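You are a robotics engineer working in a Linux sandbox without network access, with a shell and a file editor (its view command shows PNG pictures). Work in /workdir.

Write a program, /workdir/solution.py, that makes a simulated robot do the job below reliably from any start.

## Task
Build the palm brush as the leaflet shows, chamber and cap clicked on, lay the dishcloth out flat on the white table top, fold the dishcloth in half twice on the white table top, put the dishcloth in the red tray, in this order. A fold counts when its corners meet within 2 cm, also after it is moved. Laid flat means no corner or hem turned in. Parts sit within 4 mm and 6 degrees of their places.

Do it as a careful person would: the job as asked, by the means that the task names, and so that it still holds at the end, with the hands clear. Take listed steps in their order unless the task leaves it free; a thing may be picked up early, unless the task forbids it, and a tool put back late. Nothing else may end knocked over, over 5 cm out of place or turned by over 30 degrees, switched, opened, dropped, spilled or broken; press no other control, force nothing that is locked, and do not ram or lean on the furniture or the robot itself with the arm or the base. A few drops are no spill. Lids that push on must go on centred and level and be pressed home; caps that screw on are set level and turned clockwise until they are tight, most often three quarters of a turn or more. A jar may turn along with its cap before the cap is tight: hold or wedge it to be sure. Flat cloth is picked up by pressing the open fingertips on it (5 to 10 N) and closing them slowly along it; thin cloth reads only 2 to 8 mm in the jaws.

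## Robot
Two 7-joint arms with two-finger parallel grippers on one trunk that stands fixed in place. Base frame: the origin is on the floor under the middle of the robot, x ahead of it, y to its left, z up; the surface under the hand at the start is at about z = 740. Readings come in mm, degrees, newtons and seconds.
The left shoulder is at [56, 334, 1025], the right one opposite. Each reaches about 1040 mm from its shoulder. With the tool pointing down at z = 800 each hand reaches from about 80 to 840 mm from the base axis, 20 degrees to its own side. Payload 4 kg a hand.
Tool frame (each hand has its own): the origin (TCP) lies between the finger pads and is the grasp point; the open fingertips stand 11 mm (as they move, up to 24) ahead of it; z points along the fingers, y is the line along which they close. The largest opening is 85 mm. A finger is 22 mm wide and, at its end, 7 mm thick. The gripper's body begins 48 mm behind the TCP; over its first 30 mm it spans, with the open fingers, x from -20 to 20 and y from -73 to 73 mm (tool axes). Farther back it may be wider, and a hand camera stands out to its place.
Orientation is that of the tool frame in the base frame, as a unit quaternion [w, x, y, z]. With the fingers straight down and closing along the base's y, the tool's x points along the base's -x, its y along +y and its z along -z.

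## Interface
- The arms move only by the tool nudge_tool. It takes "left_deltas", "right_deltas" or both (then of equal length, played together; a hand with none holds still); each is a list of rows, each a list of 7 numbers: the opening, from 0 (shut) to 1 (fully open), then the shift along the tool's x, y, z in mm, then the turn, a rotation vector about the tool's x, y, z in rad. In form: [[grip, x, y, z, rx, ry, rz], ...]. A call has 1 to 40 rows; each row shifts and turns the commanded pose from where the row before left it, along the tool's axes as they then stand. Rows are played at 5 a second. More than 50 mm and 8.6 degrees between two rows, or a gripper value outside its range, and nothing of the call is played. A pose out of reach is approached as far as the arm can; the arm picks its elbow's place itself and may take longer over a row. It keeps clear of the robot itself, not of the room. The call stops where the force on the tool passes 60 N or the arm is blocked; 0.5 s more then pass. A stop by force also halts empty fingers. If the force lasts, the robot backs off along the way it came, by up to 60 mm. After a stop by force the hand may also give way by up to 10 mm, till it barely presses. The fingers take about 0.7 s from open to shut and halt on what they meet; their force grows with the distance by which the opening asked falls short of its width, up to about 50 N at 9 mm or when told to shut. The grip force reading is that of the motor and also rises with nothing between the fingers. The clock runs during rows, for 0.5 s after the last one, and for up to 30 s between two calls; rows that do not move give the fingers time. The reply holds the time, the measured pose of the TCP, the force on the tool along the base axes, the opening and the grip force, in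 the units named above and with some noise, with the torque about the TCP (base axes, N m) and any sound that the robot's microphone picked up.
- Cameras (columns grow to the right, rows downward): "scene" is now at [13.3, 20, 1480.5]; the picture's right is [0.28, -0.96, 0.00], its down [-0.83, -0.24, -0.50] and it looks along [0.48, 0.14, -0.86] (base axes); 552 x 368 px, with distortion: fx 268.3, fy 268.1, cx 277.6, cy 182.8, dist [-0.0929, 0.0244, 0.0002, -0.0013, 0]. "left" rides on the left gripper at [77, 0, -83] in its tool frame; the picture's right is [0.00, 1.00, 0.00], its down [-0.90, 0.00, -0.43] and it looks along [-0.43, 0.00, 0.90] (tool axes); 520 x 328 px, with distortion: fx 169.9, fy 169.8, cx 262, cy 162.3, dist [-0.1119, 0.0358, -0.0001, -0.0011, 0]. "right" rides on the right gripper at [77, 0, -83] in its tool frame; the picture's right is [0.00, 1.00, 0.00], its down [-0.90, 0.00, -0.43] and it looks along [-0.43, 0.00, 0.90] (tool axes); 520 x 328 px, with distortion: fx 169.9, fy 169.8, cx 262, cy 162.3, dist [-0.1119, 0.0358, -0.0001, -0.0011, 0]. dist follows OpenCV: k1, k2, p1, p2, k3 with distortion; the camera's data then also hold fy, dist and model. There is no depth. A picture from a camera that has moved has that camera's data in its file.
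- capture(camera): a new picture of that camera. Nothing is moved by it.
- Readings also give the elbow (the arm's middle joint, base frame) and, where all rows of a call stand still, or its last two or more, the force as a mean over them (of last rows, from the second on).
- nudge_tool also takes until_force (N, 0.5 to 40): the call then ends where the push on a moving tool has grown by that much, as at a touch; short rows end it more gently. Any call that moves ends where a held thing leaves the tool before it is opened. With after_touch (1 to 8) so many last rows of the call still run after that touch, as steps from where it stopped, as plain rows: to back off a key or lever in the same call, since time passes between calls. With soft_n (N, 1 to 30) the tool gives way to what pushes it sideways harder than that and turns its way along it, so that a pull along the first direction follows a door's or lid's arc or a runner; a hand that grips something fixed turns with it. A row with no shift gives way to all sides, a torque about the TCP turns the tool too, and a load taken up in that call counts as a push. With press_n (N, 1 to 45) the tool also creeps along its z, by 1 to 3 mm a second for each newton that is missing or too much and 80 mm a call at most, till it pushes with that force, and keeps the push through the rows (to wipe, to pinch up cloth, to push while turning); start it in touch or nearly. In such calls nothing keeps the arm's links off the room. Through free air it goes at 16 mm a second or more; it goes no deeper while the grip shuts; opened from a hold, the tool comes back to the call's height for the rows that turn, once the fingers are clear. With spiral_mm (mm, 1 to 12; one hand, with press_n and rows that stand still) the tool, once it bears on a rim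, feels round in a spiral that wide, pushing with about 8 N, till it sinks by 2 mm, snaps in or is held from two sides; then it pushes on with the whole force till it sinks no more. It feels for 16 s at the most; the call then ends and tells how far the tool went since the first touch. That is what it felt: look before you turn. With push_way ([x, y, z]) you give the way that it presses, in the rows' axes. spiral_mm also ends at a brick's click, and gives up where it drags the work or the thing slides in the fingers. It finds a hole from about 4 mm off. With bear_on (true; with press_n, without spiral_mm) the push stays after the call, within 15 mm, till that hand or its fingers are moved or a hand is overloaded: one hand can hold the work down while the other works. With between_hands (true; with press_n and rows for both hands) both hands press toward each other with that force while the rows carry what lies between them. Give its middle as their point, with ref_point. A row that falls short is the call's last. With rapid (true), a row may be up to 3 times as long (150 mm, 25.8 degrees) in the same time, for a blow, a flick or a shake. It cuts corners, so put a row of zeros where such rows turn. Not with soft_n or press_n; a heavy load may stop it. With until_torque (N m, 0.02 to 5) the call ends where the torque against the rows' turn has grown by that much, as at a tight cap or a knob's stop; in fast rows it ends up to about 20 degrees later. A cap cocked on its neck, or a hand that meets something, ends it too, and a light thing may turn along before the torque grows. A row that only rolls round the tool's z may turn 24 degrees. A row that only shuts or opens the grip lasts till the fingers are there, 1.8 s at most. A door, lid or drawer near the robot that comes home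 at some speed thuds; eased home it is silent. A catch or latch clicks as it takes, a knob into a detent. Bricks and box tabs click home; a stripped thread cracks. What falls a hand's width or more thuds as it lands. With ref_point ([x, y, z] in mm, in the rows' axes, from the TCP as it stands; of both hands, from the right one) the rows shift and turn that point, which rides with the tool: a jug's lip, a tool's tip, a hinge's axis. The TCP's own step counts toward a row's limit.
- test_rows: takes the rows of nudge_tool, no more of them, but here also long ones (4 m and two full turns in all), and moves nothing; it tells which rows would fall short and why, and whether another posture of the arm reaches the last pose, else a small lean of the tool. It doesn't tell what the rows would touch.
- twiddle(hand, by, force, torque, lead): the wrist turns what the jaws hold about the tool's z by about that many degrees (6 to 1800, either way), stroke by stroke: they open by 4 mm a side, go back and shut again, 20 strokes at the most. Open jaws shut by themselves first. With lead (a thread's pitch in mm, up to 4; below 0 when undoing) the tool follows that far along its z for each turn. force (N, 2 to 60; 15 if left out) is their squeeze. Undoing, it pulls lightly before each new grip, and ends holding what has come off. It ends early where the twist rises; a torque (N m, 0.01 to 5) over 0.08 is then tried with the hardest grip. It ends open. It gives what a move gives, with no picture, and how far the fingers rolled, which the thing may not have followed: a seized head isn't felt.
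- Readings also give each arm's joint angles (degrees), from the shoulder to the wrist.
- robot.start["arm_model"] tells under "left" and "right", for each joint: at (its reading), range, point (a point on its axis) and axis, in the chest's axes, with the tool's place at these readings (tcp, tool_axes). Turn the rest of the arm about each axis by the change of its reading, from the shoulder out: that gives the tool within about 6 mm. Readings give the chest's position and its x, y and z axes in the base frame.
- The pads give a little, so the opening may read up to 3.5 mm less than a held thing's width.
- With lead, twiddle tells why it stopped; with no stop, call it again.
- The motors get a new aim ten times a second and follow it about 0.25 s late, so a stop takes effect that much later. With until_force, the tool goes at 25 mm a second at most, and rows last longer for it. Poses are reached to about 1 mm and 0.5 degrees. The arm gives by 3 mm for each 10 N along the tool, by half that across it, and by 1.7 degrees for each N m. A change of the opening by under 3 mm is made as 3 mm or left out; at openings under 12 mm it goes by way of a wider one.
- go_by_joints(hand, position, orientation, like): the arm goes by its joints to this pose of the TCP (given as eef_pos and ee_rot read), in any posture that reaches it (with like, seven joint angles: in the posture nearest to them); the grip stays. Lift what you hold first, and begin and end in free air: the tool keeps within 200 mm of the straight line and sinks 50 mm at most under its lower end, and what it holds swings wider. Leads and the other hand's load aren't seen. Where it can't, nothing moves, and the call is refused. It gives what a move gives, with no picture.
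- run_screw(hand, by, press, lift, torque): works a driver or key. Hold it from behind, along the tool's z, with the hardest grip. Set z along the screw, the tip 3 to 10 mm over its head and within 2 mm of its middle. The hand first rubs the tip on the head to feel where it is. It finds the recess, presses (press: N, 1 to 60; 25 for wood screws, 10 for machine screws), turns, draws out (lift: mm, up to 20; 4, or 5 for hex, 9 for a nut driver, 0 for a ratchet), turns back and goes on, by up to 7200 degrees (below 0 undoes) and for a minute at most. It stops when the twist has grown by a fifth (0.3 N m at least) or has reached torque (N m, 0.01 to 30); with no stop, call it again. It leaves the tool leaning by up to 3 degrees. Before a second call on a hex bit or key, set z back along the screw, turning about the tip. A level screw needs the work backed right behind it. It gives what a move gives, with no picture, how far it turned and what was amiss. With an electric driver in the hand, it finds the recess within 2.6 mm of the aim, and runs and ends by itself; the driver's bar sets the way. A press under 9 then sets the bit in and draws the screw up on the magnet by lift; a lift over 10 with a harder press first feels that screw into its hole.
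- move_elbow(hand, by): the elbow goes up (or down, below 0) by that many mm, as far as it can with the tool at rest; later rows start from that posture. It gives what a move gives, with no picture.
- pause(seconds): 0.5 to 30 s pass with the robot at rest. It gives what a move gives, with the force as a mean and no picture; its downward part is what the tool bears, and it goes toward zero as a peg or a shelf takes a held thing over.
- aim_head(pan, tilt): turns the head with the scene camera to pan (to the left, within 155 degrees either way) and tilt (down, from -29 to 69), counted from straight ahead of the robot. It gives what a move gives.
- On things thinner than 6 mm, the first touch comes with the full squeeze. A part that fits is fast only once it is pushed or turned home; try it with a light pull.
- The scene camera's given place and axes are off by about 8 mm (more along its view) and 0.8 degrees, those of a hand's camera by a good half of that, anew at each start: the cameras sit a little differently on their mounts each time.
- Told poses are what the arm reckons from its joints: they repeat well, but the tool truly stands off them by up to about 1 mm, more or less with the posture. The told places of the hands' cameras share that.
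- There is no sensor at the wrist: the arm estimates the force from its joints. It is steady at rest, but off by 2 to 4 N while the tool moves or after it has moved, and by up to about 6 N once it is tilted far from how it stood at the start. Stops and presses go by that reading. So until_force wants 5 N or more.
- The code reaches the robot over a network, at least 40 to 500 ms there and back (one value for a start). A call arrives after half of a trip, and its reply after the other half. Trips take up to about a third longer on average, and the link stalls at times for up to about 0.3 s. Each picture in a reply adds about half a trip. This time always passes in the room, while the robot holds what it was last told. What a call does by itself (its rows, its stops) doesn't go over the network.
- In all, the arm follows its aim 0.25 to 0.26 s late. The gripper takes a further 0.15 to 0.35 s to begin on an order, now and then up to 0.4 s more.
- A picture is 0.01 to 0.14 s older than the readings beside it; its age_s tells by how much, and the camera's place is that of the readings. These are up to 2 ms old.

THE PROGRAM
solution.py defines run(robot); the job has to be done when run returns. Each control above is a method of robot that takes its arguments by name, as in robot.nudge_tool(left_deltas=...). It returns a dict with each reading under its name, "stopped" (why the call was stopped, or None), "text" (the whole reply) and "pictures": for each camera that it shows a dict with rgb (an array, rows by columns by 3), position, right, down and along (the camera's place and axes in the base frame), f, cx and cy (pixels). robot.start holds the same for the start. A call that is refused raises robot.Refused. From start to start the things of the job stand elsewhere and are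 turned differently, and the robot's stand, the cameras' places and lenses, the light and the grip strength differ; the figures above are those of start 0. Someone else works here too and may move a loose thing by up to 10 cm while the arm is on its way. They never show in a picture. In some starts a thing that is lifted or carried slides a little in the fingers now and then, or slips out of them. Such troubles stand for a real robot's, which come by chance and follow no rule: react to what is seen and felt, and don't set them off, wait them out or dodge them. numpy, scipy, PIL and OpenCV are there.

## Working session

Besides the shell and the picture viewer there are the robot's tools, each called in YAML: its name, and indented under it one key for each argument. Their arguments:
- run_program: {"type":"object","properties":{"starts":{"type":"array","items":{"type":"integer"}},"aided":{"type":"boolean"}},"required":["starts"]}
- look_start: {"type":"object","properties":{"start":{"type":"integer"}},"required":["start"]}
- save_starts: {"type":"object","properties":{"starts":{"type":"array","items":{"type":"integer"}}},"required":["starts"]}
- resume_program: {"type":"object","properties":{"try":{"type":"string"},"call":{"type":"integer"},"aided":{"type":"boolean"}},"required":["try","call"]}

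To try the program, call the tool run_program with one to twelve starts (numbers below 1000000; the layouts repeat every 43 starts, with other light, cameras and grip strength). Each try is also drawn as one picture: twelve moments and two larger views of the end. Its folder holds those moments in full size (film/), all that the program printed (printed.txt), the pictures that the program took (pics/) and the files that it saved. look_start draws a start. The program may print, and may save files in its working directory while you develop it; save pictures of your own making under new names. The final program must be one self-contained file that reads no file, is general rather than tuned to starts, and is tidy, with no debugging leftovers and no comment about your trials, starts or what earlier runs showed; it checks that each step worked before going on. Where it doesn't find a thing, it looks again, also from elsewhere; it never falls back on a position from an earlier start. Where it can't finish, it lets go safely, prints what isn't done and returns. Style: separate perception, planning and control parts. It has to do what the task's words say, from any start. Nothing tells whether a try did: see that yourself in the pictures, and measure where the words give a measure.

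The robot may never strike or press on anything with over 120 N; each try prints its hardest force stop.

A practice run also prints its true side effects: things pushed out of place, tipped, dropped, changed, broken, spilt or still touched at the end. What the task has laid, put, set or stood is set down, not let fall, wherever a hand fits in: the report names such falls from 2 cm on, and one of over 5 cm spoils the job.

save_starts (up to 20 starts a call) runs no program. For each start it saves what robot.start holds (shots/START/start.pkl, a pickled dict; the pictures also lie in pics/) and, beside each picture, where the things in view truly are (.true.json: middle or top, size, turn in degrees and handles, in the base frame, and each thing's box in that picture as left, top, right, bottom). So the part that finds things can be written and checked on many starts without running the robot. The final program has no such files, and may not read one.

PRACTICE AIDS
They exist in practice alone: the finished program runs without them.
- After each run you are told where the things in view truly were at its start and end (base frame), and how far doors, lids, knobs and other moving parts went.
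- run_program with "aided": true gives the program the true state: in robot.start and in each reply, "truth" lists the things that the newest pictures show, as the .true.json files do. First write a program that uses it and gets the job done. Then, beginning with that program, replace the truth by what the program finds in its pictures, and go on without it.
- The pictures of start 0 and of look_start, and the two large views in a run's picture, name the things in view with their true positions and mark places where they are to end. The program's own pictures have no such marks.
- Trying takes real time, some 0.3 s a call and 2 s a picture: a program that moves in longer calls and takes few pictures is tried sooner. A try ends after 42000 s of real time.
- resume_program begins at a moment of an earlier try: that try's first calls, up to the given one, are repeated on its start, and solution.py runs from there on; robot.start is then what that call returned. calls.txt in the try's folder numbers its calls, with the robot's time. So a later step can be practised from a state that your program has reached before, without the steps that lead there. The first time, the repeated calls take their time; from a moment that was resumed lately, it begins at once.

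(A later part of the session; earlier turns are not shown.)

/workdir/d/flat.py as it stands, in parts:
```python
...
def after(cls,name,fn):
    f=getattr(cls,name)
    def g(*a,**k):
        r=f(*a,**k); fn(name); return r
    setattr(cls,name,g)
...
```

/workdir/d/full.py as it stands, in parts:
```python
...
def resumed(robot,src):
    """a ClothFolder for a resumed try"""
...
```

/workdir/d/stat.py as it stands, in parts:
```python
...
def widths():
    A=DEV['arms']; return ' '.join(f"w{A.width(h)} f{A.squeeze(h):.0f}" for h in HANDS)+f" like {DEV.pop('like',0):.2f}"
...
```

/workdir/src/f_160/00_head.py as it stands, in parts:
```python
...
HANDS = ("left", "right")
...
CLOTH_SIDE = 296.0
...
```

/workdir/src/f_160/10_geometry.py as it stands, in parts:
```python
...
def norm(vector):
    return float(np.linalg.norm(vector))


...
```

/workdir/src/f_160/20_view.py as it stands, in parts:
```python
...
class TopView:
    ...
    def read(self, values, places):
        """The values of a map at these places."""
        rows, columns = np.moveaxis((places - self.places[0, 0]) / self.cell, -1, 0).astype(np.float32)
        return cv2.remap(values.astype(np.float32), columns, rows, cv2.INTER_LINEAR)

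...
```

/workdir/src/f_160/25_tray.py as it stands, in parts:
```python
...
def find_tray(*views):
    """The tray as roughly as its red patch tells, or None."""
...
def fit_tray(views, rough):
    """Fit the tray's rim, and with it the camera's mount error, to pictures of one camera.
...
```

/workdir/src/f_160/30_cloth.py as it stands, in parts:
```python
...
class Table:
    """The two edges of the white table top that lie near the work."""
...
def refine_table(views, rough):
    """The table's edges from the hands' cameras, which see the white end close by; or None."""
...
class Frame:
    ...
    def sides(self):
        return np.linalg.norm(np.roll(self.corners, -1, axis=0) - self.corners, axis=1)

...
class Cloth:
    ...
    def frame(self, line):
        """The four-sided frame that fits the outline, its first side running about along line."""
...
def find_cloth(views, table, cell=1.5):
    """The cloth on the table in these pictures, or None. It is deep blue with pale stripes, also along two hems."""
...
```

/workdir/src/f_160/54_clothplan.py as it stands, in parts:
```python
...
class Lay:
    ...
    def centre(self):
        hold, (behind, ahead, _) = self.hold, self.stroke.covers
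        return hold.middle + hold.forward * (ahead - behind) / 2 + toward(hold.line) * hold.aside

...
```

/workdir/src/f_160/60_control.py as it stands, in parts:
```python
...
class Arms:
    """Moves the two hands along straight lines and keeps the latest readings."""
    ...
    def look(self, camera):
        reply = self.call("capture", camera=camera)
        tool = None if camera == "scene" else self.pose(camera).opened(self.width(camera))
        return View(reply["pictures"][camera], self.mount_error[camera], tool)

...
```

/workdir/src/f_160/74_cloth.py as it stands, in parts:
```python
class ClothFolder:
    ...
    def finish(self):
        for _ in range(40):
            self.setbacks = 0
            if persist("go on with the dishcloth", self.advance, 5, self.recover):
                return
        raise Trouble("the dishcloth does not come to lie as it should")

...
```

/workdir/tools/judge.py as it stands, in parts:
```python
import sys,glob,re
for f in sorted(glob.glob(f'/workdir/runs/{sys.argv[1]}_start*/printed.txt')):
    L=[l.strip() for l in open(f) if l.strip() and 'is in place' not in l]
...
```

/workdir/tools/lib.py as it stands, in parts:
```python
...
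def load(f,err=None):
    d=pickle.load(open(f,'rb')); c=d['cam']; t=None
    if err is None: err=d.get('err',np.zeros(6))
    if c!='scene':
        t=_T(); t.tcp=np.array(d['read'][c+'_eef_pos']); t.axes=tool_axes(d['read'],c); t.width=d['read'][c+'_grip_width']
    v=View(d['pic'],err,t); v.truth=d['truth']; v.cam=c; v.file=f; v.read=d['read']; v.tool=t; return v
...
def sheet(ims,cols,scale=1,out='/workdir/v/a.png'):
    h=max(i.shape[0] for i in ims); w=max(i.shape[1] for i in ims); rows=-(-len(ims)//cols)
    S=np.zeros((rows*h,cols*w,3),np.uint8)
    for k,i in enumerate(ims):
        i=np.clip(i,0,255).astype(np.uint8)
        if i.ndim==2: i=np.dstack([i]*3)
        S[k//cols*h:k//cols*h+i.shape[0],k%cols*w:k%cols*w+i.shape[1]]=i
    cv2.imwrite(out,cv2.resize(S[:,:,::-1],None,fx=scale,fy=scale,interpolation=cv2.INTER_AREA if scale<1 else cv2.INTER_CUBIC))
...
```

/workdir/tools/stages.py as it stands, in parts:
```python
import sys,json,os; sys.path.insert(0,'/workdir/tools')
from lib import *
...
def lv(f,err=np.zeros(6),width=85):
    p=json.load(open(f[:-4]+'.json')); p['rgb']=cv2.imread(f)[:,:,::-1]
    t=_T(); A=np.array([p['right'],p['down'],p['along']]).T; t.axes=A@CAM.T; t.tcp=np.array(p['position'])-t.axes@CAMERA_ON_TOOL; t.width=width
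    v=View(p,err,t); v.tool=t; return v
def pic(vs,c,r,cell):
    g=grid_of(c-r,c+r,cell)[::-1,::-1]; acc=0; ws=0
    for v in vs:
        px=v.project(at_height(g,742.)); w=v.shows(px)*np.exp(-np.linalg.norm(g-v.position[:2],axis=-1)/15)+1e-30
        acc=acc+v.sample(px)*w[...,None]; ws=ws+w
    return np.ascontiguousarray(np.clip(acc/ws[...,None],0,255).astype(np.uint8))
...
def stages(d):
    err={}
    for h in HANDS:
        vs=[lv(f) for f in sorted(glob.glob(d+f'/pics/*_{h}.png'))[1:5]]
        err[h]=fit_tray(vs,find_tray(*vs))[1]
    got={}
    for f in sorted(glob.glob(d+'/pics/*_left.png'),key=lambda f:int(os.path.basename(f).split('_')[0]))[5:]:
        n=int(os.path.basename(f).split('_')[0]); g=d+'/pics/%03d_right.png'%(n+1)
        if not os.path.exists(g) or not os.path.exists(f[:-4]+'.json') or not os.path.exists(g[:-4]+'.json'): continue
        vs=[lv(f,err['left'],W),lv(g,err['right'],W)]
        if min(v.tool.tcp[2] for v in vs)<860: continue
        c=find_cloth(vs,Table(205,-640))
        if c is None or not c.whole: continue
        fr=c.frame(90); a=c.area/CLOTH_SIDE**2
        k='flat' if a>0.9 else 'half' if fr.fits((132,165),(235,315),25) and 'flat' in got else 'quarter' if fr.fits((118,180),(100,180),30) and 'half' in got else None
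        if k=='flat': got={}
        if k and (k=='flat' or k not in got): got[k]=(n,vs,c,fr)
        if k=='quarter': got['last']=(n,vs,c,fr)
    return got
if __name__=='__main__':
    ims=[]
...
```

```bash
cd /workdir
cat > tools/seq.py <<'P'
import sys; sys.path.insert(0,'/workdir/tools')
from stages import *
def calib(d):
    err={}
    for h in HANDS:
        vs=[lv(f) for f in sorted(glob.glob(d+f'/pics/*_{h}.png'))[1:5]]
        err[h]=fit_tray(vs,find_tray(*vs))[1]
    return err
def pairs(d,first=0,high=False):
    err=calib(d)
    for f in sorted(glob.glob(d+'/pics/*_left.png'),key=lambda f:int(os.path.basename(f).split('_')[0]))[5:]:
        n=int(os.path.basename(f).split('_')[0]); g=d+'/pics/%03d_right.png'%(n+1)
        if n<first or not all(map(os.path.exists,(g,f[:-4]+'.json',g[:-4]+'.json'))): continue
        vs=[lv(f,err['left'],W),lv(g,err['right'],W)]
        if high and min(v.tool.tcp[2] for v in vs)<860: continue
        yield n,vs
if __name__=='__main__':
    d='/workdir/runs/'+sys.argv[1]; ims=[]
    for n,vs in pairs(d,int(sys.argv[2])):
        c=find_cloth(vs,Table(205,-640))
        if c is None: continue
        im=pic(vs,c.centre,175,1.25); cv2.putText(im,f'{n}',(3,12),0,.4,(0,0,0)); ims.append(im)
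        fr=c.frame(90); print(n,c.centre.round(),fr.sides.round(),fr.cuts.round(),round(c.area/CLOTH_SIDE**2,3),[int(v.tool.tcp[2]) for v in vs])
    sheet(ims,5)
P
python tools/seq.py 160_start1021 225
```

```text
240 [ 483. -208.] [292. 295. 294. 284.] [ 2.  5. 10.  5.] 0.976 [895, 895]
254 [ 485. -212.] [296. 293. 297. 289.] [3. 2. 7. 1.] 0.989 [896, 895]
261 [ 488. -209.] [300. 296. 296. 291.] [3. 1. 7. 1.] 0.991 [897, 895]
266 [ 472. -289.] [141. 291. 144. 294.] [8. 9. 5. 9.] 0.43 [782, 782]
279 [ 462. -226.] [150. 304. 147. 302.] [4. 7. 0. 1.] 0.505 [895, 894]
287 [ 467. -252.] [149. 305. 147. 302.] [5. 6. 2. 0.] 0.506 [896, 895]
294 [ 393. -260.] [149. 300. 147. 298.] [3. 5. 2. 2.] 0.506 [896, 895]
298 [ 327. -257.] [151. 165. 147. 179.] [4. 2. 1. 1.] 0.274 [825, 823]
319 [ 468. -272.] [164. 147. 149. 154.] [11. 15.  1.  1.] 0.252 [895, 897]
327 [ 431. -249.] [152. 151. 151. 169.] [14.  4.  1. 14.] 0.254 [896, 895]
335 [ 431. -247.] [146. 154. 164. 157.] [ 3.  1. 12. 13.] 0.258 [896, 896]
343 [ 318. -248.] [146. 154. 168. 157.] [ 4.  1. 10. 15.] 0.261 [896, 895]
347 [ 320. -248.] [158. 112. 157. 139.] [6. 5. 2. 6.] 0.262 [823, 824]
356 [ 280. -174.] [478. 145. 315. 133.] [ 4. 19.  3.  1.] 0.606 [961, 951]
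369 [386. 169.] [143. 149. 152. 156.] [8. 6. 3. 6.] 0.241 [895, 897]
378 [387. 170.] [143. 154. 152. 150.] [6. 6. 7. 6.] 0.24 [896, 896]
```

View /workdir/v/a.png

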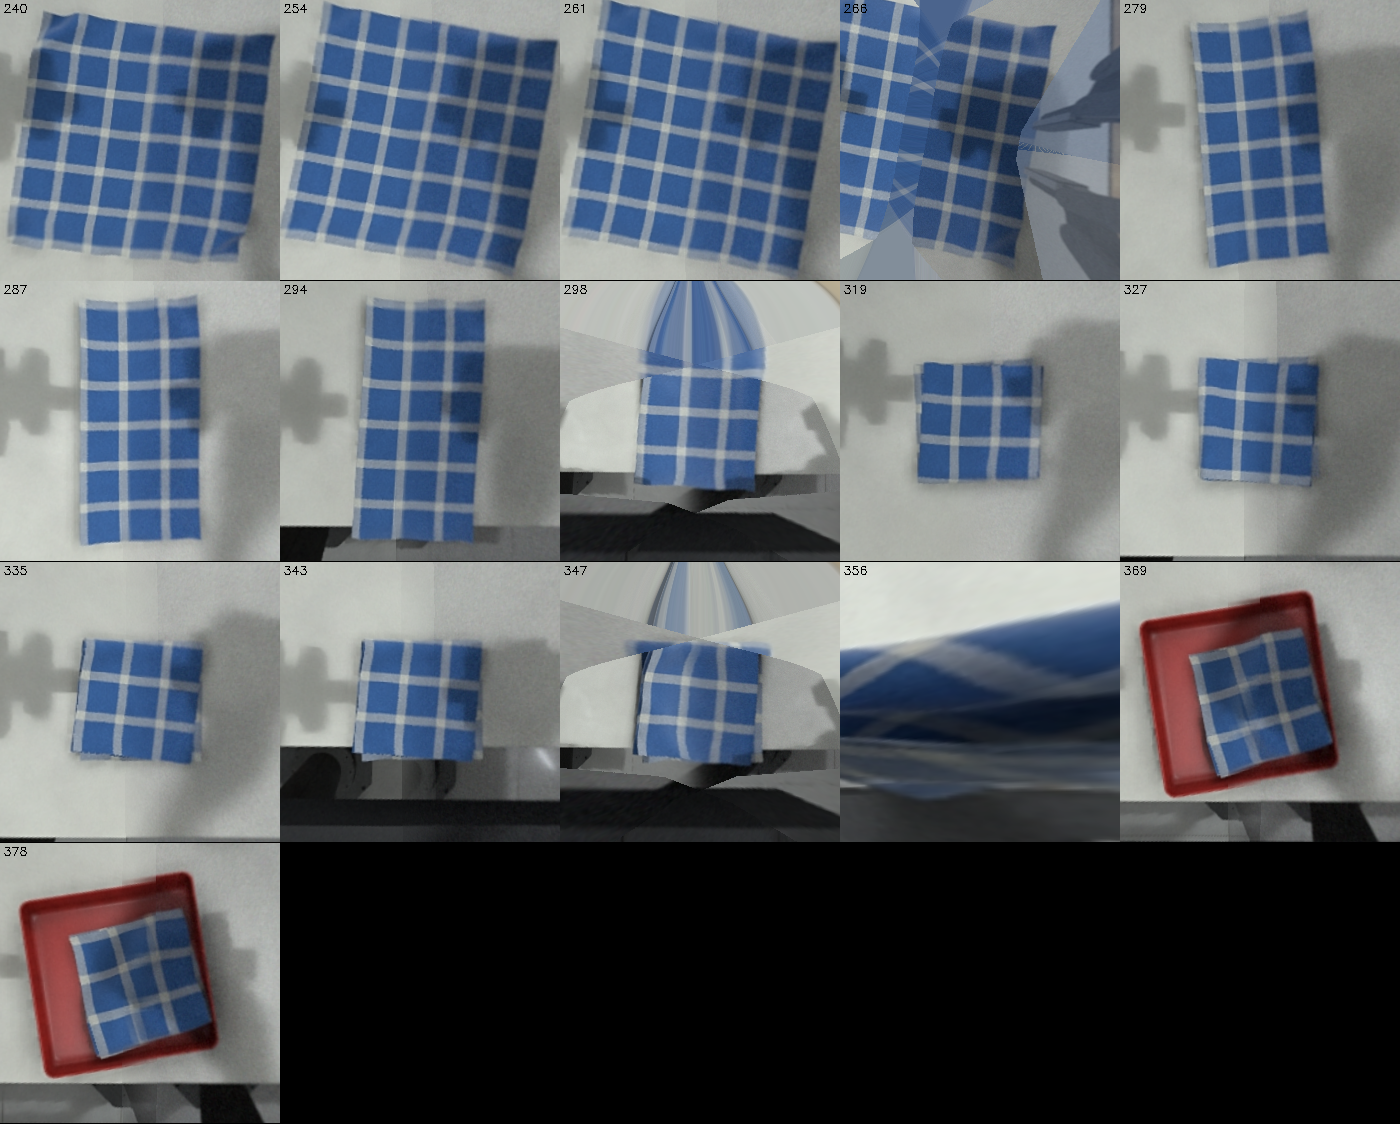

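```bash
cd /workdir; python - <<'P'
import sys; sys.path.insert(0,'tools')
from lib import *
R=lambda f:cv2.imread(f)[:,:,::-1]
import os,json
ims=[R('runs/160_start1021/pics/%s.png'%n) for n in('356_left','357_right')]
for d in ('160_start1020','160_start1015'):
    for f in sorted(glob.glob(f'runs/{d}/pics/*_left.json'))[::-1]:
        p=json.load(open(f))
        if p['along'][2]>-0.8 and p['position'][2]>950:
            n=int(os.path.basename(f)[:3]); ims+=[R(f[:-4]+'png'),R(f'runs/{d}/pics/{n+1}_right.png')]; print(d,n,p['position'],p['along']); break
print(json.load(open('runs/160_start1021/pics/356_left.json')))
sheet(ims,2)
P
cat f/56_edgeplan.py; grep -h faces runs/15[0-8]*/log.txt | cut -d' ' -f4- | tr '\n' ';' | cut -c1-2500
```

```text
{'position': [206.9, 344.7, 957.7], 'right': [0.9746, 0.074, -0.2115], 'down': [0.2236, -0.2563, 0.9404], 'along': [0.0154, -0.9638, -0.2663], 'f': 169.9, 'cx': 262.0, 'cy': 162.3, 'fy': 169.8, 'dist': [-0.1119, 0.0358, -0.0001, -0.0011, 0], 'model': 'radial', 'age_s': 0.026}
OVERHANG = 20.0  # how far an end of the folded cloth is slid out over the table's front edge
EDGE_GAP = 15.0  # from that edge to the middle of a finger that passes it
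SIDE_BITE = 19.0  # how far the fingers reach in from the cloth's sides
DEEP_BITE = 27.0  # where that does not get all layers
SLACK = 12.0  # left in the end between the hands, since a taut one creases
LANDED = 54.0  # from the tray's middle to the fingers when they have laid the cloth in it
DRAWN = np.array([-6.0, 5.0])  # from the far corners to where the near ones come to lie on them

# The second fold, as (share of the way, height, roll, lean).
FLIP = ((0.02, 22, 10, 52), (0.22, 78, 60, 54), (0.47, 125, 90, 57),
        (0.74, 86, 135, 54), (0.96, 32, 175, 50), (1, 16, 180, 50))
# Ways of letting go, as (mm ahead, mm back to the sides, height, roll, lean).
ON_TABLE = ((0, 0, 16, 180, 50), (0, 38, 16, 180, 50), (0, 42, 70, 180, 45))
IN_TRAY = ((0, 0, 28, 160, 45), (26, 4, 33, 160, 45), (30, 16, 85, 160, 45))


@dataclass(frozen=True)
class SideHold:
    """How the hands, leaning in from the sides, have all layers of one end by their faces.

    The middle and the span are those of the lower fingertips; line is the heading from the right hand to the left.
    """

    middle: np.ndarray
    line: float
    span: float

    @staticmethod
    def between(left, right, bite):
        """The hold at these points of the cloth's sides."""
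        return SideHold((left + right) / 2, heading(left - right), norm(left - right) - 2 * bite)

    @property
    def forward(self):
        return toward(self.line - 90)

    def shifted(self, shift):
        return replace(self, middle=self.middle + shift)

    def ahead(self, by):
        return self.shifted(self.forward * by)

    def over(self, tray):
        """The same hold in the tray, square to it, with a little more room on the side of the cloth's corners."""
        line = 90 + wrap(tray.yaw - 90, 90)
        return replace(self, middle=tray.centre - toward(line) * 7, line=line)

    def blend(self, other, share):
        return SideHold(*(a + (b - a) * share for a, b in zip(vars(self).values(), vars(other).values())))

    def poses(self, height, roll, lean, width=0.0, back=0.0):
        """Both hands, rolled from 0 (the end points to the robot) through 90 (up) to 180 (away)."""
        poses = {}
        for hand in HANDS:
            out = toward(self.line) * SIDE[hand]
            tip = at_height(self.middle + out * (self.span / 2 + back), TABLE_Z + height)
            pose = Pose.at_tip(tip, self.line - 90 + SIDE[hand] * (180 + roll), out * lean, width)
            upward = pose.axes[:, 1] * np.sign(round(pose.axes[2, 1], 3))
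            poses[hand] = reaching(hand, pose.shifted(upward * width / 2), toward(0))
        return poses

    def entering(self, bite=SIDE_BITE):
        """Down beside the overhang and in under it."""
        return [self.poses(height, 0, 45, 56, back) for height, back in ((50, bite + 15), (-18, bite + 15), (-18, 0))]

    def closing(self):
        """The lower fingers rise to the table's level while the upper ones come down."""
        shares = (*np.linspace(1, 0, 8)[1:], 0, 0)
        return [self.poses(2 - 20 * share, 0, 52 - 7 * share, 56 * share) for share in shares]

    def flipping(self, target):
        """In an arc to the target, turning the end over."""
        slack = replace(self, span=target.span)
        return [slack.blend(target, share).poses(*stop) for share, *stop in FLIP]

    def lifting(self, length):
        """Up until the cloth of this length hangs free."""
        return [self.ahead(ahead).poses(*stop) for ahead, *stop in (
            (3, 22, 10, 52), (25, 70, 50, 54), (70, 135, 90, 57), (80, length + 60, 90, 57))]

    def before_edge(self, front):
        """The hold behind this one from which the cloth hangs down in front of the table."""
        start = replace(self, line=float(np.clip(self.line, 80, 100)))
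        x = front - 26 - CLOTH_SIDE / 4 * abs(start.forward[1])
        return start.ahead((x - self.middle[0]) / start.forward[0])

    def carrying(self, target, length):
        """With the cloth of this length hanging, to above the target."""
        return [self.blend(target, share).poses(length + 50, 90, 50) for share in np.linspace(0, 1, 9)[1:]]

    def landing(self, target):
        """Down in front of the table, then over its edge and the tray's rim to the tray's middle, the target.

        The cloth trails all the way; layers that touch down tip first would fold under.
        """
        return [self.poses(70, 100, 48), self.blend(target, 0.3).poses(64, 125, 45), target.poses(56, 145, 45),
                target.ahead(38).poses(43, 155, 45), target.ahead(LANDED).poses(*IN_TRAY[0][2:])]

    def leaving(self, way):
        """The upper fingers rise; then the lower ones are drawn out from under the cloth."""
        return [self.ahead(ahead).poses(*stop, 24, back) for ahead, back, *stop in way]


@dataclass(frozen=True)
class Folded:
    """The folded cloth, its open hems on the right, with its far and near corners (left, right)."""

    far: np.ndarray
    near: np.ndarray
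    front: float  # the table's edge
    bite: float = SIDE_BITE

    @staticmethod
    def seen(frame, lengths, front):
        """From the frame of what lies on the table and the whole lengths of its sides."""
        far = frame.corners[[1, 0]]
        ways = frame.corners[[2, 3]] - far
        return Folded(far, far + ways * (lengths / np.linalg.norm(ways, axis=1))[:, None], front)

    @property
    def lengths(self):
        return np.linalg.norm(self.far - self.near, axis=1)

    @property
    def ways(self):
        return (self.far - self.near) / self.lengths[:, None]

    @property
    def overhangs(self):
        return (self.front - self.near[:, 0]) / self.ways[:, 0]

    def points(self, from_near):
        """The points of the two sides that lie this far from the near corners."""
        return self.near + self.ways * np.reshape(from_near, (-1, 1))

    def hold(self):
        return SideHold.between(*self.points(self.overhangs - EDGE_GAP), self.bite)

    def entering(self):
        return self.hold().entering(self.bite)

    def fold_target(self):
        """The hold that lays the near corners on the far ones."""
        left, right = self.points(self.lengths - self.overhangs + EDGE_GAP) + DRAWN
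        width = self.hold().span + 2 * self.bite - SLACK
        return SideHold.between(right + unit(left - right) * width, right, self.bite)

    def hanging_length(self):
        return float(np.mean(self.lengths - self.overhangs + EDGE_GAP))

    def slide(self, lane):
        """Where to press and where to slide to (left hand, right hand) next; None once it lies ready.

        It goes sideways into the lane first, then out over the edge; the hands are on the side that leads.
        """
        middle, across = (self.far + self.near).mean(axis=0) / 2, unit(self.near[0] - self.near[1])
        aside, askew = abs(middle[1] - lane), abs(heading(self.ways.sum(axis=0)))
        if aside > (16 if self.lengths.max() > 200 else 35) or askew > (7 if self.overhangs.max() < 0 else 14):
            side = int(middle[1] > lane)
            inward = 1 if side else -1
            reach = (self.lengths[side] - 30, max(self.overhangs[side], 0) + 30)
            starts = np.array([self.points(length)[side] + across * inward * 28 for length in reach])
            y = lane - inward * (norm(self.near[0] - self.near[1]) / 2 - 28)
            return starts, np.array([[starts[1, 0] + reach[0] - reach[1], y], [starts[1, 0], y]])
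        if np.abs(self.overhangs - OVERHANG).max() > 6:
            reach = np.maximum(self.overhangs, OVERHANG) + 16
            starts = self.points(reach) + np.outer([-20, 20], across)
            return starts, np.column_stack([self.front + reach - OVERHANG, starts[:, 1]])
        return None


def plan_turning(frame, goal, turn):
    """The stops that turn the folded cloth, set it square and take its middle to the goal, pressing on a diagonal."""
    left, right = frame.corners[[2, 0]]
    start, line, radius = (left + right) / 2, heading(left - right), norm(left - right) / 2 - 42
    turn -= np.mean([wrap(heading(frame.middles[side] - frame.middles[side + 2]), 90) for side in (0, 1)])
    stops = []
    for share in np.linspace(0, 1, 15):
        middle, out, stop = start + (goal - start) * share, toward(line + turn * share), {}
        for hand, side in SIDE.items():
            tip = at_height(middle + out * side * radius, TABLE_Z + 12)
            stop[hand] = reaching(hand, Pose.at_tip(tip, heading(out) - 90 + side * 180, out * side * 12))
        stops.append(stop)
    return stops
  faces w2.4 f39 w2.4 f39 like 0.97 over [20. 22.] pulled [-1.  0.];  faces w3.1 f26 w3.6 f25 like 0.85 over [19. 23.] pulled [ 1. -2.];  faces w2.3 f32 w2.3 f38 like 0.90 over [21. 19.] pulled [0. 0.];  faces w2.7 f38 w1.1 f26 like 0.75 over [18. 20.] pulled [0. 0.];  faces w2.0 f51 w2.3 f51 like 0.97 over [17. 23.] pulled [0. 0.];  faces w4.0 f43 w4.3 f51 like 0.84 over [20. 20.] pulled [-2. -8.];  faces w2.3 f30 w2.3 f46 like 0.97 over [19. 23.] pulled [-12.   7.];  faces w3.5 f42 w3.9 f41 like 0.84 over [24. 23.] pulled [3. 2.];  faces w2.2 f51 w2.5 f42 like 0.98 over [18. 18.] pulled [-2. -1.];  faces w4.0 f51 w4.0 f33 like 0.89 over [20. 17.] pulled [-2. -4.];  faces w2.3 f34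 w2.3 f46 like 0.96 over [20. 21.] pulled [-12.  -4.];  faces w3.9 f30 w4.4 f37 like 0.82 over [18. 20.] pulled [ 1. -4.];  faces w2.4 f41 w2.4 f40 like 0.96 over [19. 21.] pulled [-2. -1.];  faces w3.9 f39 w4.5 f37 like 0.86 over [19. 21.] pulled [ 1. -5.];  faces w2.5 f44 w2.5 f44 like 0.97 over [20. 18.] pulled [-1.  0.];  faces w4.0 f41 w4.0 f30 like 0.85 over [20. 21.] pulled [2. 1.];  faces w2.4 f41 w2.4 f41 like 0.98 over [20. 16.] pulled [-4.  3.];  faces w3.6 f38 w4.1 f38 like 0.90 over [17. 19.] pulled [ 1. -3.];  faces w2.3 f38 w2.3 f39 like 0.98 over [19. 22.] pulled [-5. -3.];  faces w4.3 f35 w4.3 f39 like 0.88 over [19. 23.] pulled [ -3. -11.];  faces w3.0 f30 w2.3 f31 like 0.74 over [24. 19.] pulled [ 1. -1.];  faces w2.3 f33 w2.3 f39 like 0.88 over [20. 20.] pulled [-1. -1.];  faces w8.4 f37 w4.2 f39 like 0.84 over [20. 16.] pulled [7. 4.];  faces w2.3 f38 w2.3 f32 like 0.96 over [20. 21.] pulled [-13.   9.];  faces w4.2 f29 w3.4 f30 like 0.80 over [18. 19.] pulled [  3. -11.];  faces w2.5 f41 w2.5 f34 like 0.96 over [19. 21.] pulled [-12.  -2.];  faces w4.3 f34 w4.0 f31 like 0.82 over [19. 20.] pulled [ 3. -3.];  faces w2.8 f33 w2.8 f25 like 0.98 over [18. 20.] pulled [-2.  1.];  faces w4.8 f26 w3.9 f38 like 0.86 over [17. 22.] pulled [-1. -8.];  faces w2.4 f37 w2.4 f32 like 0.97 over [26. 17.] pulled [-10.  -5.];  faces w4.4 f35 w4.4 f37 like 0.88 over [20. 24.] pulled [-3. -9.];  faces w2.4 f44 w2.4 f37 like 0.94 over [20. 20.] pulled [0. 0.];  faces w3.6 f35 w3.6 f44 like 0.80 over [19. 21.] pulled [ 0. -2.];  faces w2.5 f42 w2.5 f41 like 0.96 over [18. 21.] pulled [-11.   1.];  faces w4.3 f29 w4.3 f42 like 0.86 over [22. 23.] pulled [ 0. -8.];  faces w2.3 f48 w2.0 f48 like 0.95 over [20. 21.] pulled [-5.  4.];  faces w4.0 f47 w4.3 f47 like 0.83 over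 [21. 23.]
```

View /workdir/v/a.png

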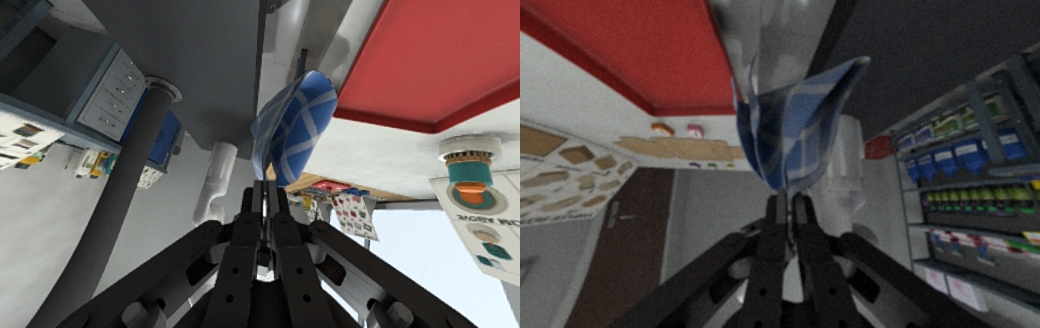

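```bash
cd /workdir; ls d; cat d/common.py d/cloth.py d/full.py d/stat.py d/tl.py; sed -n '268,338p' runs/160_start1021/calls.txt | awk '{printf "%s:%s:%s ",$1,$2,substr($4,1,3)}'
```

```text
brush.py
cl.py
cloth.py
common.py
eg.py
fl.py
flat.py
flipx.py
full.py
fv.py
ib.py
inj.py
ir.py
ld.py
mf.py
pat.py
post.py
probe.py
rb.py
rf.py
stat.py
survey.py
t1.py
t2.py
t3.py
t4.py
t5.py
t6.py
tl.py
v.py
v_brush.py
import pickle, os, re
np.set_printoptions(precision=1,suppress=True,linewidth=200)
def startno(): return int(re.findall(r'start(\d+)',os.getcwd())[-1])
def runno(): return int(re.findall(r'(\d+)_start\d+',os.getcwd())[-1])
TRUTH={}; DEV={}
def note_truth(r):
    t=r.get('truth')
    if t is None: return
    if isinstance(t,dict) and 'things' in t: t=t['things']
    for x in t: TRUTH[x['name']]=x
class Spy:
    """dev wrapper: records truth and pictures"""
    def __init__(s,robot):
        s.r=robot; s.start=robot.start; s.Refused=robot.Refused; s.last=dict(robot.start); s.n=0; s.calls=0; note_truth(robot.start); DEV['spy']=s
    def __getattr__(s,k):
        f=getattr(s.r,k)
        def g(**kw):
            r=f(**kw); note_truth(r); s.calls+=1
            if k=='capture':
                c=kw['camera']; s.n+=1
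                pic=dict(r['pictures'][c]); pic['rgb']=np.asarray(pic['rgb'],np.uint8)
                pickle.dump({'cam':c,'pic':pic,'truth':dict(TRUTH),'err':DEV['arms'].mount_error[c].copy(),'read':{a:b for a,b in s.last.items() if a not in('pictures','truth','arm_model')}},open(f'v{s.n:03d}_{c}.pkl','wb'))
            elif k!='test_rows':
                j=lambda:[round(x) for x in s.last[kw['hand']+'_joint angles']]
                if k in('go_by_joints','move_elbow'): a=j()
                s.last.update(r)
                if k in('go_by_joints','move_elbow'): log(f"  by joints {k[0]} {kw['hand'][0]} {a}>{j()}".replace(', ',','))
                x=[x[:150] for x in r['text'].split('\n') if 'reach' in x or 'meet' in x or ('stopped' in x) or 'heard' in x]
                if x and k!='move_elbow': log('  ! '+str(x))
            return r
        return g
def log(text):
    s=DEV['spy']; line=f"{s.last['time']:.0f} c{s.calls} v{s.n} {text}"
    with open('log.txt','a') as f: f.write(line+'\n')
def report(text): log(text)
_init=Arms.__init__
def _i(s,r): DEV['arms']=s; _init(s,r)
Arms.__init__=_i
def cc(): return np.array(TRUTH['dishcloth']['own_corners'])
def gaps():
    c=cc(); o=np.argsort(np.linalg.norm(c-c[0],axis=1)); d=np.linalg.norm(c[:,None]-c,axis=-1)
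    if d.max()<100: return f"SPREAD {d.max():.0f} {(c[1:]-c[0])[:,:2].astype(int).tolist()}"
    if d[0,o[1]]<80: return f"gaps {(c[o[1]]-c[0]).astype(int).tolist()} {(c[o[2]]-c[o[3]]).astype(int).tolist()}"
    return f"sides {[int(norm(c[i]-c[i-1])) for i in range(4)]} z {(c[:,2]-740).astype(int).tolist()}"
def show(tag):
    t=TRUTH['dishcloth']
    log(f"{tag} open {t['lies_open']} top {t['top_z']-740:.0f} at {[int(x) for x in t['centre'][:2]]} {gaps()}")
def rel(tag):
    A=DEV['arms']; out=''
    for h in HANDS:
        p=A.pose(h); c=cc(); k=int(np.argmin(np.linalg.norm(c-p.tip,axis=1))); e=c[k]-p.tip
        out+=f" | {h[0]} "+(f"c{k} {e.round().astype(int).tolist()} " if norm(e)<60 else '')+f"w{A.width(h)} f{A.squeeze(h):.0f} l{norm(p.lean):.0f}"
    log('  '+tag+out)
def after(cls,name,fn):
    f=getattr(cls,name)
    def g(*a,**k):
        r=f(*a,**k); fn(name); return r
    setattr(cls,name,g)
_n=ClothFolder.next_step
def _next(s,cloth):
    r=_n(s,cloth); f=cloth.frame(90); t=TRUTH['dishcloth']
    log(f"SEEN {t['lies_open']} top {t['top_z']-740:.0f} {gaps()} | a{cloth.area/296**2:.2f} {f.sides.round().astype(int).tolist()} {f.cuts.round().astype(int).tolist()} {r and r.__name__}".replace(', ',','))
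    DEV['n']=DEV.get('n',0)+1
    if (r and r.__name__ in STOP) or DEV['n']>DEV.get('max',26): raise Done()
    return r
ClothFolder.next_step=_next
class Done(Exception): pass
STOP=[]
def cloth_run(robot):
    robot=Spy(robot); A=Arms(robot); L=Lookout(A)
    for h in HANDS: persist('calibrate',lambda:L.calibrate(h),3,A.park)
    F=ClothFolder(A,L,L.locate(DISH,TABLE_Z)); DEV['F']=F
    try: F.work()
    except Done: log('stopped')
    A.park()
_run=run
_ph=plan_hanging
def _near(p): c=cc()[:,:2]; d=np.linalg.norm(c-p,axis=1); return f"c{d.argmin()} d{d.min():.0f}"
def plan_hanging(corners,*a):
    r=_ph(corners,*a)
    if r: log('   take '+' '.join(f"{_near(k.place)} {'shal' if k.even else 'deep'}" for k in corners)+f' way {a[0]}')
    return r
_pp=plan_presses
def plan_presses(starts,ends,b):
    r=_pp(starts,ends,b)
    if DEV['F'].folds==0: log('   draw '+' '.join(f"{_near(k)} {(e-k).astype(int)}" for k,e in zip(starts,ends))+f' {bool(r)}')
    return r
_w=ClothFolder.work
def _work(s):
    DEV['F']=s; T=[TRUTH[p.name] for p in BRUSH]
    log('BRUSH '+str([(round(float(np.hypot(*(np.array(t['centre'][:2])-T[0]['centre'][:2]))),1),round(t['centre'][2]),round(t.get('tilt',0))) for t in T]))
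    pickle.dump({'table':vars(s.bench.table),'tray':vars(s.bench.tray),'brush':np.array(T[0]['centre'][:2]),'err':s.arms.mount_error},open('bench.pkl','wb'))
    _w(s)
ClothFolder.work=_work
def run(robot):
    try: _run(Spy(robot))
    except Done: log('stopped')
def resumed(robot,src):
    """a ClothFolder for a resumed try"""
    d=pickle.load(open(f'/workdir/runs/{src}_start{startno()}/bench.pkl','rb'))
    A=Arms(Spy(robot)); A.mount_error=d['err']
    L=Lookout.__new__(Lookout); L.arms=A; L.last=None
    A.look('left')
    L.search=lambda *a: Tray(**{k:v for k,v in d['tray'].items() if k in Tray.__dataclass_fields__})
    m=ClothFolder.measure_table; ClothFolder.measure_table=lambda s: Table(**d['table'])
    F=ClothFolder(A,L,d['brush']); del L.search; ClothFolder.measure_table=m
    F.expected=np.array(TRUTH['dishcloth']['centre'][:2]); DEV['F']=F
    return F
def offs():
    c=cc(); o=np.argsort(c[:,2]); t=DEV['F'].bench.tray; T=np.eye(2)
    d=(c[o]-c[o[0]])[:,:2]@T.T
    sp=np.linalg.norm(c[:,None]-c,axis=-1).max()
    return f"SPREAD {sp:.0f} "+' '.join(f"c{k}({e[0]:.0f},{e[1]:.0f},z{z-740:.0f})" for k,e,z in zip(o,d[:,:2],c[o,2]))
_gaps=gaps
def gaps():
    g=_gaps()
    return offs() if g.startswith('SPREAD') else g
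_lk=Cloth.likeness
def _like(a,b): r=_lk(a,b); DEV['like']=r; return r
Cloth.likeness=_like
def widths():
    A=DEV['arms']; return ' '.join(f"w{A.width(h)} f{A.squeeze(h):.0f}" for h in HANDS)+f" like {DEV.pop('like',0):.2f}"
_ch=ClothHands.carry
def _carry(s,*a): log('  held '+widths()); _ch(s,*a)
ClothHands.carry=_carry
_tf=ClothHands.take_by_faces
def _take(s,hold,th):
    c0=DEV['c0']=cc(); far=int(np.argmax(c0[:,0]))
    try: return _tf(s,hold,th)
    finally:
        s.arms.look('right'); log(f"  faces {widths()} over {DEV['over']} pulled {(cc()[far]-c0[far])[:2].round()}")
ClothHands.take_by_faces=_take
_sl=Folded.slide
def _slide(s,lane):
    r=_sl(s,lane); DEV['over']=s.overhangs.round()
    if r: log(f"  slide {(r[1]-r[0]).round().astype(int).tolist()} over {DEV['over']}")
    return r
Folded.slide=_slide
_pu=Arms.push_until_snap
def _push(s,h):
    n=s.calls; k=s.snaps; _pu(s,h); log(f"  push calls {s.calls-n} snap {s.snaps-k}")
Arms.push_until_snap=_push
_mt=ClothFolder.measure_table
def _m(s):
    t=_mt(s); tb=TRUTH['white table top']['top']; log(f"  table err {t.front-tb[0]+400:.1f} {t.right-tb[1]+695:.1f}"); return t
ClothFolder.measure_table=_m
_ut=ClothFolder.update_tray
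def _u(s):
    f=find_tray
    def g(*v):
        t=f(*v); T=TRUTH['red tray']
        log(f"  tray n{len(v)} "+(f"err {(t.centre-T['centre'][:2]).round()} {wrap(t.yaw-T['yaw'],90):.0f}" if t else 'none')); return t
    globals()['find_tray']=g
    try: return _ut(s)
    finally: globals()['find_tray']=f
ClothFolder.update_tray=_u

_ps=plan_squaring
def plan_squaring(f,b):
    k=f.corners; c=cc(); log(f"  diag seen {norm(k[0]-k[2])-norm(k[1]-k[3]):.0f} true {norm(c[0]-c[2])-norm(c[1]-c[3]):.0f}"); return _ps(f,b)

_sa=Cloth.shift_at
def _shift(s,p,v):
    r=_sa(s,p,v); far=int(np.argmax(cc()[:,0])); log(f"  shift seen {r} true {(cc()[far]-DEV['c0'][far])[:2].round()}"); return r
Cloth.shift_at=_shift


_pl=Arms._play
def _play(s,steps,**o):
    now={h:s.pose(h) for h in HANDS}; g=min(gap_between({**now,**k}) for k in steps)
    if g<10:
        import traceback; log(f"  GAP {g:.0f} "+'>'.join(f.name for f in traceback.extract_stack()[-6:-2]))
    return _pl(s,steps,**o)
Arms._play=_play
def tray_state(tag,both=False):
    A=DEV['arms']
    if both: A.look('left')
    A.look('right'); t=DEV['F'].bench.tray; a=wrap(t.yaw-90,90); T=np.array([toward(a),toward(a+90)]); c=cc(); p=(c[:,:2]-t.centre)@T.T
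    log(f"  {tag} S{np.linalg.norm(c[:,None]-c,axis=-1).max():.0f} "+' '.join(f"{k}({p[k,0]:.0f},{p[k,1]:.0f},{c[k,2]-740:.0f})" for k in (0,3,2,1))+f" w{A.width('left')} {A.width('right')}")
_pd=ClothHands.put_down
def _put(s,hold,way):
    if way is IN_TRAY: tray_state('landed',True)
    _pd(s,hold,way)
ClothHands.put_down=_put
268:507.7:nud 269:508.8:nud 270:509.7:nud 271:512.9:nud 272:515.8:nud 273:521.2:nud 274:522.2:nud 275:529.8:go_ 276:535.1:nud 277:536.3:mov 278:536.5:cap 279:536.8:cap 280:542.5:nud 281:544.4:nud 282:549.2:nud 283:551.3:nud 284:556.2:nud 285:556.4:cap 286:556.7:cap 287:561.8:nud 288:563.8:nud 289:568.7:nud 290:570.8:nud 291:575.5:nud 292:577.0:mov 293:577.3:cap 294:577.6:cap 295:580.7:nud 296:582.6:nud 297:586.7:nud 298:588.7:nud 299:591.6:nud 300:591.8:cap 301:592.1:cap 302:593.3:mov 303:597.2:nud 304:597.4:cap 305:597.7:cap 306:599.6:nud 307:601.3:nud 308:603.8:nud 309:604.7:nud 310:609.4:nud 311:614.9:nud 312:615.1:cap 313:615.4:cap 314:624.3:nud 315:625.3:nud 316:626.9:nud 317:627.8:nud 318:630.7:nud 319:632.9:nud 320:638.2:nud 321:639.1:nud 322:647.5:go_ 323:652.4:nud 324:652.6:cap 325:652.9:cap 326:658.0:nud 327:660.8:nud 328:662.3:nud 329:663.6:nud 330:667.0:nud 331:668.3:nud 332:672.4:nud 333:672.6:cap 334:672.9:cap 335:677.4:nud 336:681.0:nud 337:681.2:cap 338:685.0:nud 
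```

```bash
cd /workdir; cat > tools/bench.py <<'P'
import sys; sys.path.insert(0,'/workdir/tools')
from seq import *
d='/workdir/runs/'+sys.argv[1]; tx,ty,x,y,yaw,bx,by=map(float,sys.argv[2:]); err=calib(d); err['scene']=np.zeros(6)
t=None
for n,vs in pairs(d):
    t=refine_table(vs,Table(tx-400,ty-695)); print(n,t); break
pickle.dump({'table':vars(t),'tray':{'centre':np.array([x,y]),'yaw':yaw},'brush':np.array([bx,by]),'err':err},open(d+'/bench.pkl','wb'))
P
python tools/bench.py 160_start1021 660 250 395 193 -81 617 73
cat > tools/fw.py <<'P'
import glob,re
for f in sorted(glob.glob('/workdir/runs/1[3-6]?_start*/log.txt')):
    if int(f.split('/')[3][:3])<133: continue
    t=open(f).read(); m=re.findall(r'faces w(\S+) f(\d+) w(\S+) f(\d+)',t); l=re.findall(r'landed S(\d+) .* w(\S+) (\S+)',t)
    s=re.findall(r'SPREAD (\d+) (.*) \| .* put_in_tray',t); e=re.findall(r'SPREAD (\d+) .* None',t)
    if len(m)>=2 and s:
        a,b=m[0],m[1]; ys=re.findall(r'\(-?\d+,(-?\d+),',s[-1][1])
        print(f.split('/')[3][:3]+f.split('/')[3][9:],f"L {a[0]}>{b[0]}",l and l[0][1],f"R {a[2]}>{b[2]}",l and l[0][2],'y',ys[-1],'S',s[-1][0],l and l[0][0],e and e[0],end=' | ')
P
python tools/fw.py
cat > d/gp.py <<'P'
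_mv=Arms.move
def snap(tag):
    A=DEV['arms']; A.look('left'); A.look('right'); A.look('scene'); c=cc()
    log(f"  {tag} S{np.linalg.norm(c[:,None]-c,axis=-1).max():.0f} {widths()}")
def run(robot):
    F=resumed(robot,160); F.folds,F.turns,F.smoothed=2,2,True; F.lengths=np.array([154.,157.])
    after(ClothHands,'check',snap); after(ClothHands,'take_by_faces',snap); STOP.extend(['neaten','fetch','spread'])
    try: F.finish()
    except Done: pass
P
./mk cloth full stat tl gp
```

```text
176 Table(front=260.5487194665626, right=-451.5095249830124)
133100 L 2.5>3.9 4.5 R 2.5>4.8 4.8 y 1 S 15 11 9 | 13391 L 2.3>4.3 4.3 R 2.3>4.0 4.3 y -1 S 10 9 5 | 13392 L 2.3>3.9 4.4 R 2.3>3.9 3.9 y -10 S 12 10 20 | 13393 L 2.4>4.8 4.5 R 2.9>4.0 3.5 y -7 S 13 10 10 | 13395 L 2.3>3.9 3.9 R 2.3>4.7 4.4 y -3 S 9 8 15 | 13396 L 2.5>3.9 3.9 R 2.5>3.9 4.5 y -4 S 14 10 6 | 13397 L 2.3>4.0 4.3 R 2.3>5.0 4.3 y 2 S 10 7 8 | 13398 L 2.3>4.3 4.3 R 2.3>3.9 3.9 y 0 S 10 8 4 | 13399 L 2.4>4.8 4.0 R 2.4>4.0 4.3 y -5 S 13 10 11 | 137101 L 2.0>4.0 4.0 R 2.0>4.0 4.0 y -1 S 14 10 6 | 137102 L 2.3>4.3 4.3 R 2.3>4.3 5.0 y 3 S 13 12 10 | 137103 L 2.3>4.2 4.6 R 2.3>4.2 4.6 y 1 S 12 8 8 | 137104 L 2.3>3.9 4.4 R 2.3>3.7 3.7 y -9 S 16 28 11 | 137105 L 2.3>3.9 3.9 R 2.3>3.9 4.3 y 2 S 16 11 9 | 137106 L 2.4>4.0 4.0 R 2.4>4.0 4.4 y -1 S 11 9 6 | 137107 L 2.3>4.0 4.4 R 2.3>4.4 4.4 y 3 S 13 9 6 | 137108 L 2.3>3.5 3.5 R 2.3>4.3 4.1 y 0 S 14 12 7 | 137109 L 2.3>4.4 3.9 R 2.3>3.9 4.4 y -5 S 12 6 13 | 137110 L 2.0>4.0 4.5 R 2.5>4.8 4.5 y 3 S 14 12 9 | 138112 L 2.5>4.0 [] R 2.5>4.0 [] y -2 S 10 [] [] | 138113 L 2.5>3.9 [] R 2.5>3.1 [] y 17 S 21 [] [] | 142119 L 1.9>4.3 4.3 R 1.9>4.3 4.0 y 12 S 26 22 17 | 142120 L 2.6>3.8 3.8 R 2.6>4.5 3.8 y 13 S 23 27 24 | 142121 L 2.6>4.5 [] R 2.6>4.5 [] y 4 S 13 [] [] | 150132 L 2.4>3.1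 1.9 R 2.4>3.6 3.6 y 14 S 19 32 15 | 150134 L 2.3>2.7 [] R 2.3>1.1 [] y 12 S 19 [] [] | 150136 L 2.0>4.0 3.6 R 2.3>4.3 4.3 y 7 S 18 19 8 | 150137 L 2.3>3.5 3.9 R 2.3>3.9 3.9 y 2 S 15 19 10 | 150142 L 2.2>4.0 4.3 R 2.5>4.0 4.0 y 2 S 11 13 5 | 150145 L 2.3>3.9 4.4 R 2.3>4.4 3.9 y 4 S 12 17 5 | 150153 L 2.4>3.9 4.5 R 2.4>4.5 3.9 y 8 S 16 19 13 | 150154 L 2.5>4.0 4.3 R 2.5>4.0 4.0 y 0 S 8 10 10 | 150155 L 2.4>3.6 4.3 R 2.4>4.1 4.1 y 1 S 8 9 7 | 150156 L 2.3>4.3 3.9 R 2.3>4.3 4.3 y 4 S 19 15 9 | 156134 L 2.3>8.4 3.4 R 2.3>4.2 4.2 y 0 S 23 30 14 | 157134 L 2.3>4.2 4.2 R 2.3>3.4 4.6 y -1 S 10 8 9 | 157158 L 2.5>4.3 4.3 R 2.5>4.0 4.3 y 1 S 19 18 9 | 157167 L 2.8>4.8 4.5 R 2.8>3.9 3.9 y -1 S 9 6 6 | 157177 L 2.4>4.4 4.0 R 2.4>4.4 4.8 y 12 S 19 25 12 | 157180 L 2.4>3.6 3.2 R 2.4>3.6 4.0 y 12 S 26 27 25 | 157196 L 2.5>4.3 4.3 R 2.5>4.3 4.7 y 2 S 13 11 10 | 157204 L 2.3>4.0 4.0 R 2.0>4.3 4.3 y 6 S 16 13 13 | 157223 L 2.4>4.0 4.0 R 2.4>4.0 4.0 y 1 S 9 9 6 | 
```

resume_program:
  try: "160_start1021"
  call: 299
  aided: true

```text
start 1021: the program ran to its end; ended at 657 s after 39 calls; force stops 0; side effects: none; picture: runs/161_start1021/film.png
truly, at the start (base frame, mm): drip dish middle [617.0, 73.0, 756.0], turned 9.0 degrees; drain grid middle [570.0, 192.0, 748.0], turned -81.0 degrees; bristle head middle [654.0, 310.0, 758.0], turned 176.0 degrees; soap chamber middle [686.0, 416.0, 759.0], turned -136.0 degrees; push cap middle [766.0, 151.0, 750.0], turned 159.0 degrees; dishcloth middle [622.0, -170.0, 760.0], its own corners [[603.0, -132.0, 741.0], [578.0, -220.0, 741.0], [694.0, -279.0, 741.0], [724.0, -73.0, 745.0]], 29% lying open; white table top top [660.0, 250.0, 740.0], turned 90.0 degrees; set tray top [395.0, 193.0, 744.0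], turned -81.0 degrees; rose soap middle [420.0, 415.0, 749.0], turned -95.0 degrees; sandal soap middle [505.0, 415.0, 749.0], turned -81.0 degrees; sampler box right side middle [472.0, 514.0, 741.0], turned to -0.0 degrees (shut 90.0, open 0.0); sampler box right front ear middle [382.0, 514.0, 741.0], turned to -0.0 degrees (shut 90.0, open 0.0); red tray middle [395.0, 193.0, 754.0], turned -81.0 degrees; sampler box right back ear middle [561.0, 514.0, 741.0], turned to 0.0 degrees (shut 90.0, open 0.0); sampler box right lid wing middle [648.0, 525.0, 741.0], turned to 0.0 degrees (shut 90.0, open 0.0); sampler box middle [472.0, 620.0, 741.0], turned -90.0 degrees
truly, at the end (base frame, mm): drip dish middle [618.0, 73.0, 756.0], turned 9.0 degrees; bristle head middle [616.0, 73.0, 782.0], turned -103.0 degrees; soap chamber middle [616.0, 73.0, 812.0], turned 114.0 degrees; push cap middle [616.0, 73.0, 835.0], turned 63.0 degrees; dishcloth middle [391.0, 177.0, 748.0], its own corners [[452.0, 252.0, 753.0], [445.0, 258.0, 745.0], [443.0, 260.0, 746.0], [453.0, 253.0, 747.0]], 26% lying open; white table top top [660.0, 250.0, 740.0], turned 90.0 degrees; set tray top [395.0, 193.0, 744.0], turned -81.0 degrees; rose soap middle [420.0, 415.0, 749.0], turned -95.0 degrees; sandal soap middle [505.0, 415.0, 749.0], turned -81.0 degrees; red tray middle [395.0, 193.0, 754.0], turned -81.0 degrees; sampler box right front ear middle [382.0, 514.0, 741.0], turned to -0.0 degrees (shut 90.0, open 0.0); sampler box right side middle [472.0, 514.0, 741.0], turned to -0.0 degrees (shut 90.0, open 0.0); sampler box right back ear middle [561.0, 514.0, 741.0], turned to 0.0 degrees (shut 90.0, open 0.0); sampler box front wall middle [383.0, 620.0, 741.0], turned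 to -0.0 degrees (shut 90.0, open 0.0); sampler box wall top middle [355.0, 620.0, 741.0], turned to -0.0 degrees (shut 90.0, open 0.0); sampler box inner wall middle [328.0, 620.0, 741.0], turned to -0.0 degrees (shut 90.0, open 0.0)
truly, parts that move: sampler box right side turns from 90 (shut) to 0 (open) degrees: -0 at the start, -0 to -0 on the way, -0 at the end; sampler box right front ear turns from 90 (shut) to 0 (open) degrees: -0 at the start, -0 to -0 on the way, -0 at the end; sampler box right back ear turns from 90 (shut) to 0 (open) degrees: 0 at the start, 0 to 0 on the way, 0 at the end; sampler box right lid wing turns from 90 (shut) to 0 (open) degrees: 0 at the start, 0 to 0 on the way, 0 at the end; sampler box front wall turns from 90 (shut) to 0 (open) degrees: -0 at the start, -0 to -0 on the way, -0 at the end; sampler box wall top turns from 90 (shut) to 0 (open) degrees: -0 at the start, -0 to -0 on the way, -0 at the end; sampler box inner wall turns from 90 (shut) to 0 (open) degrees: -0 at the start, -0 to -0 on the way, -0 at the end; sampler box left front ear turns from 90 (shut) to 0 (open) degrees: -0 at the start, -0 to -0 on the way, -0 at the end
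```

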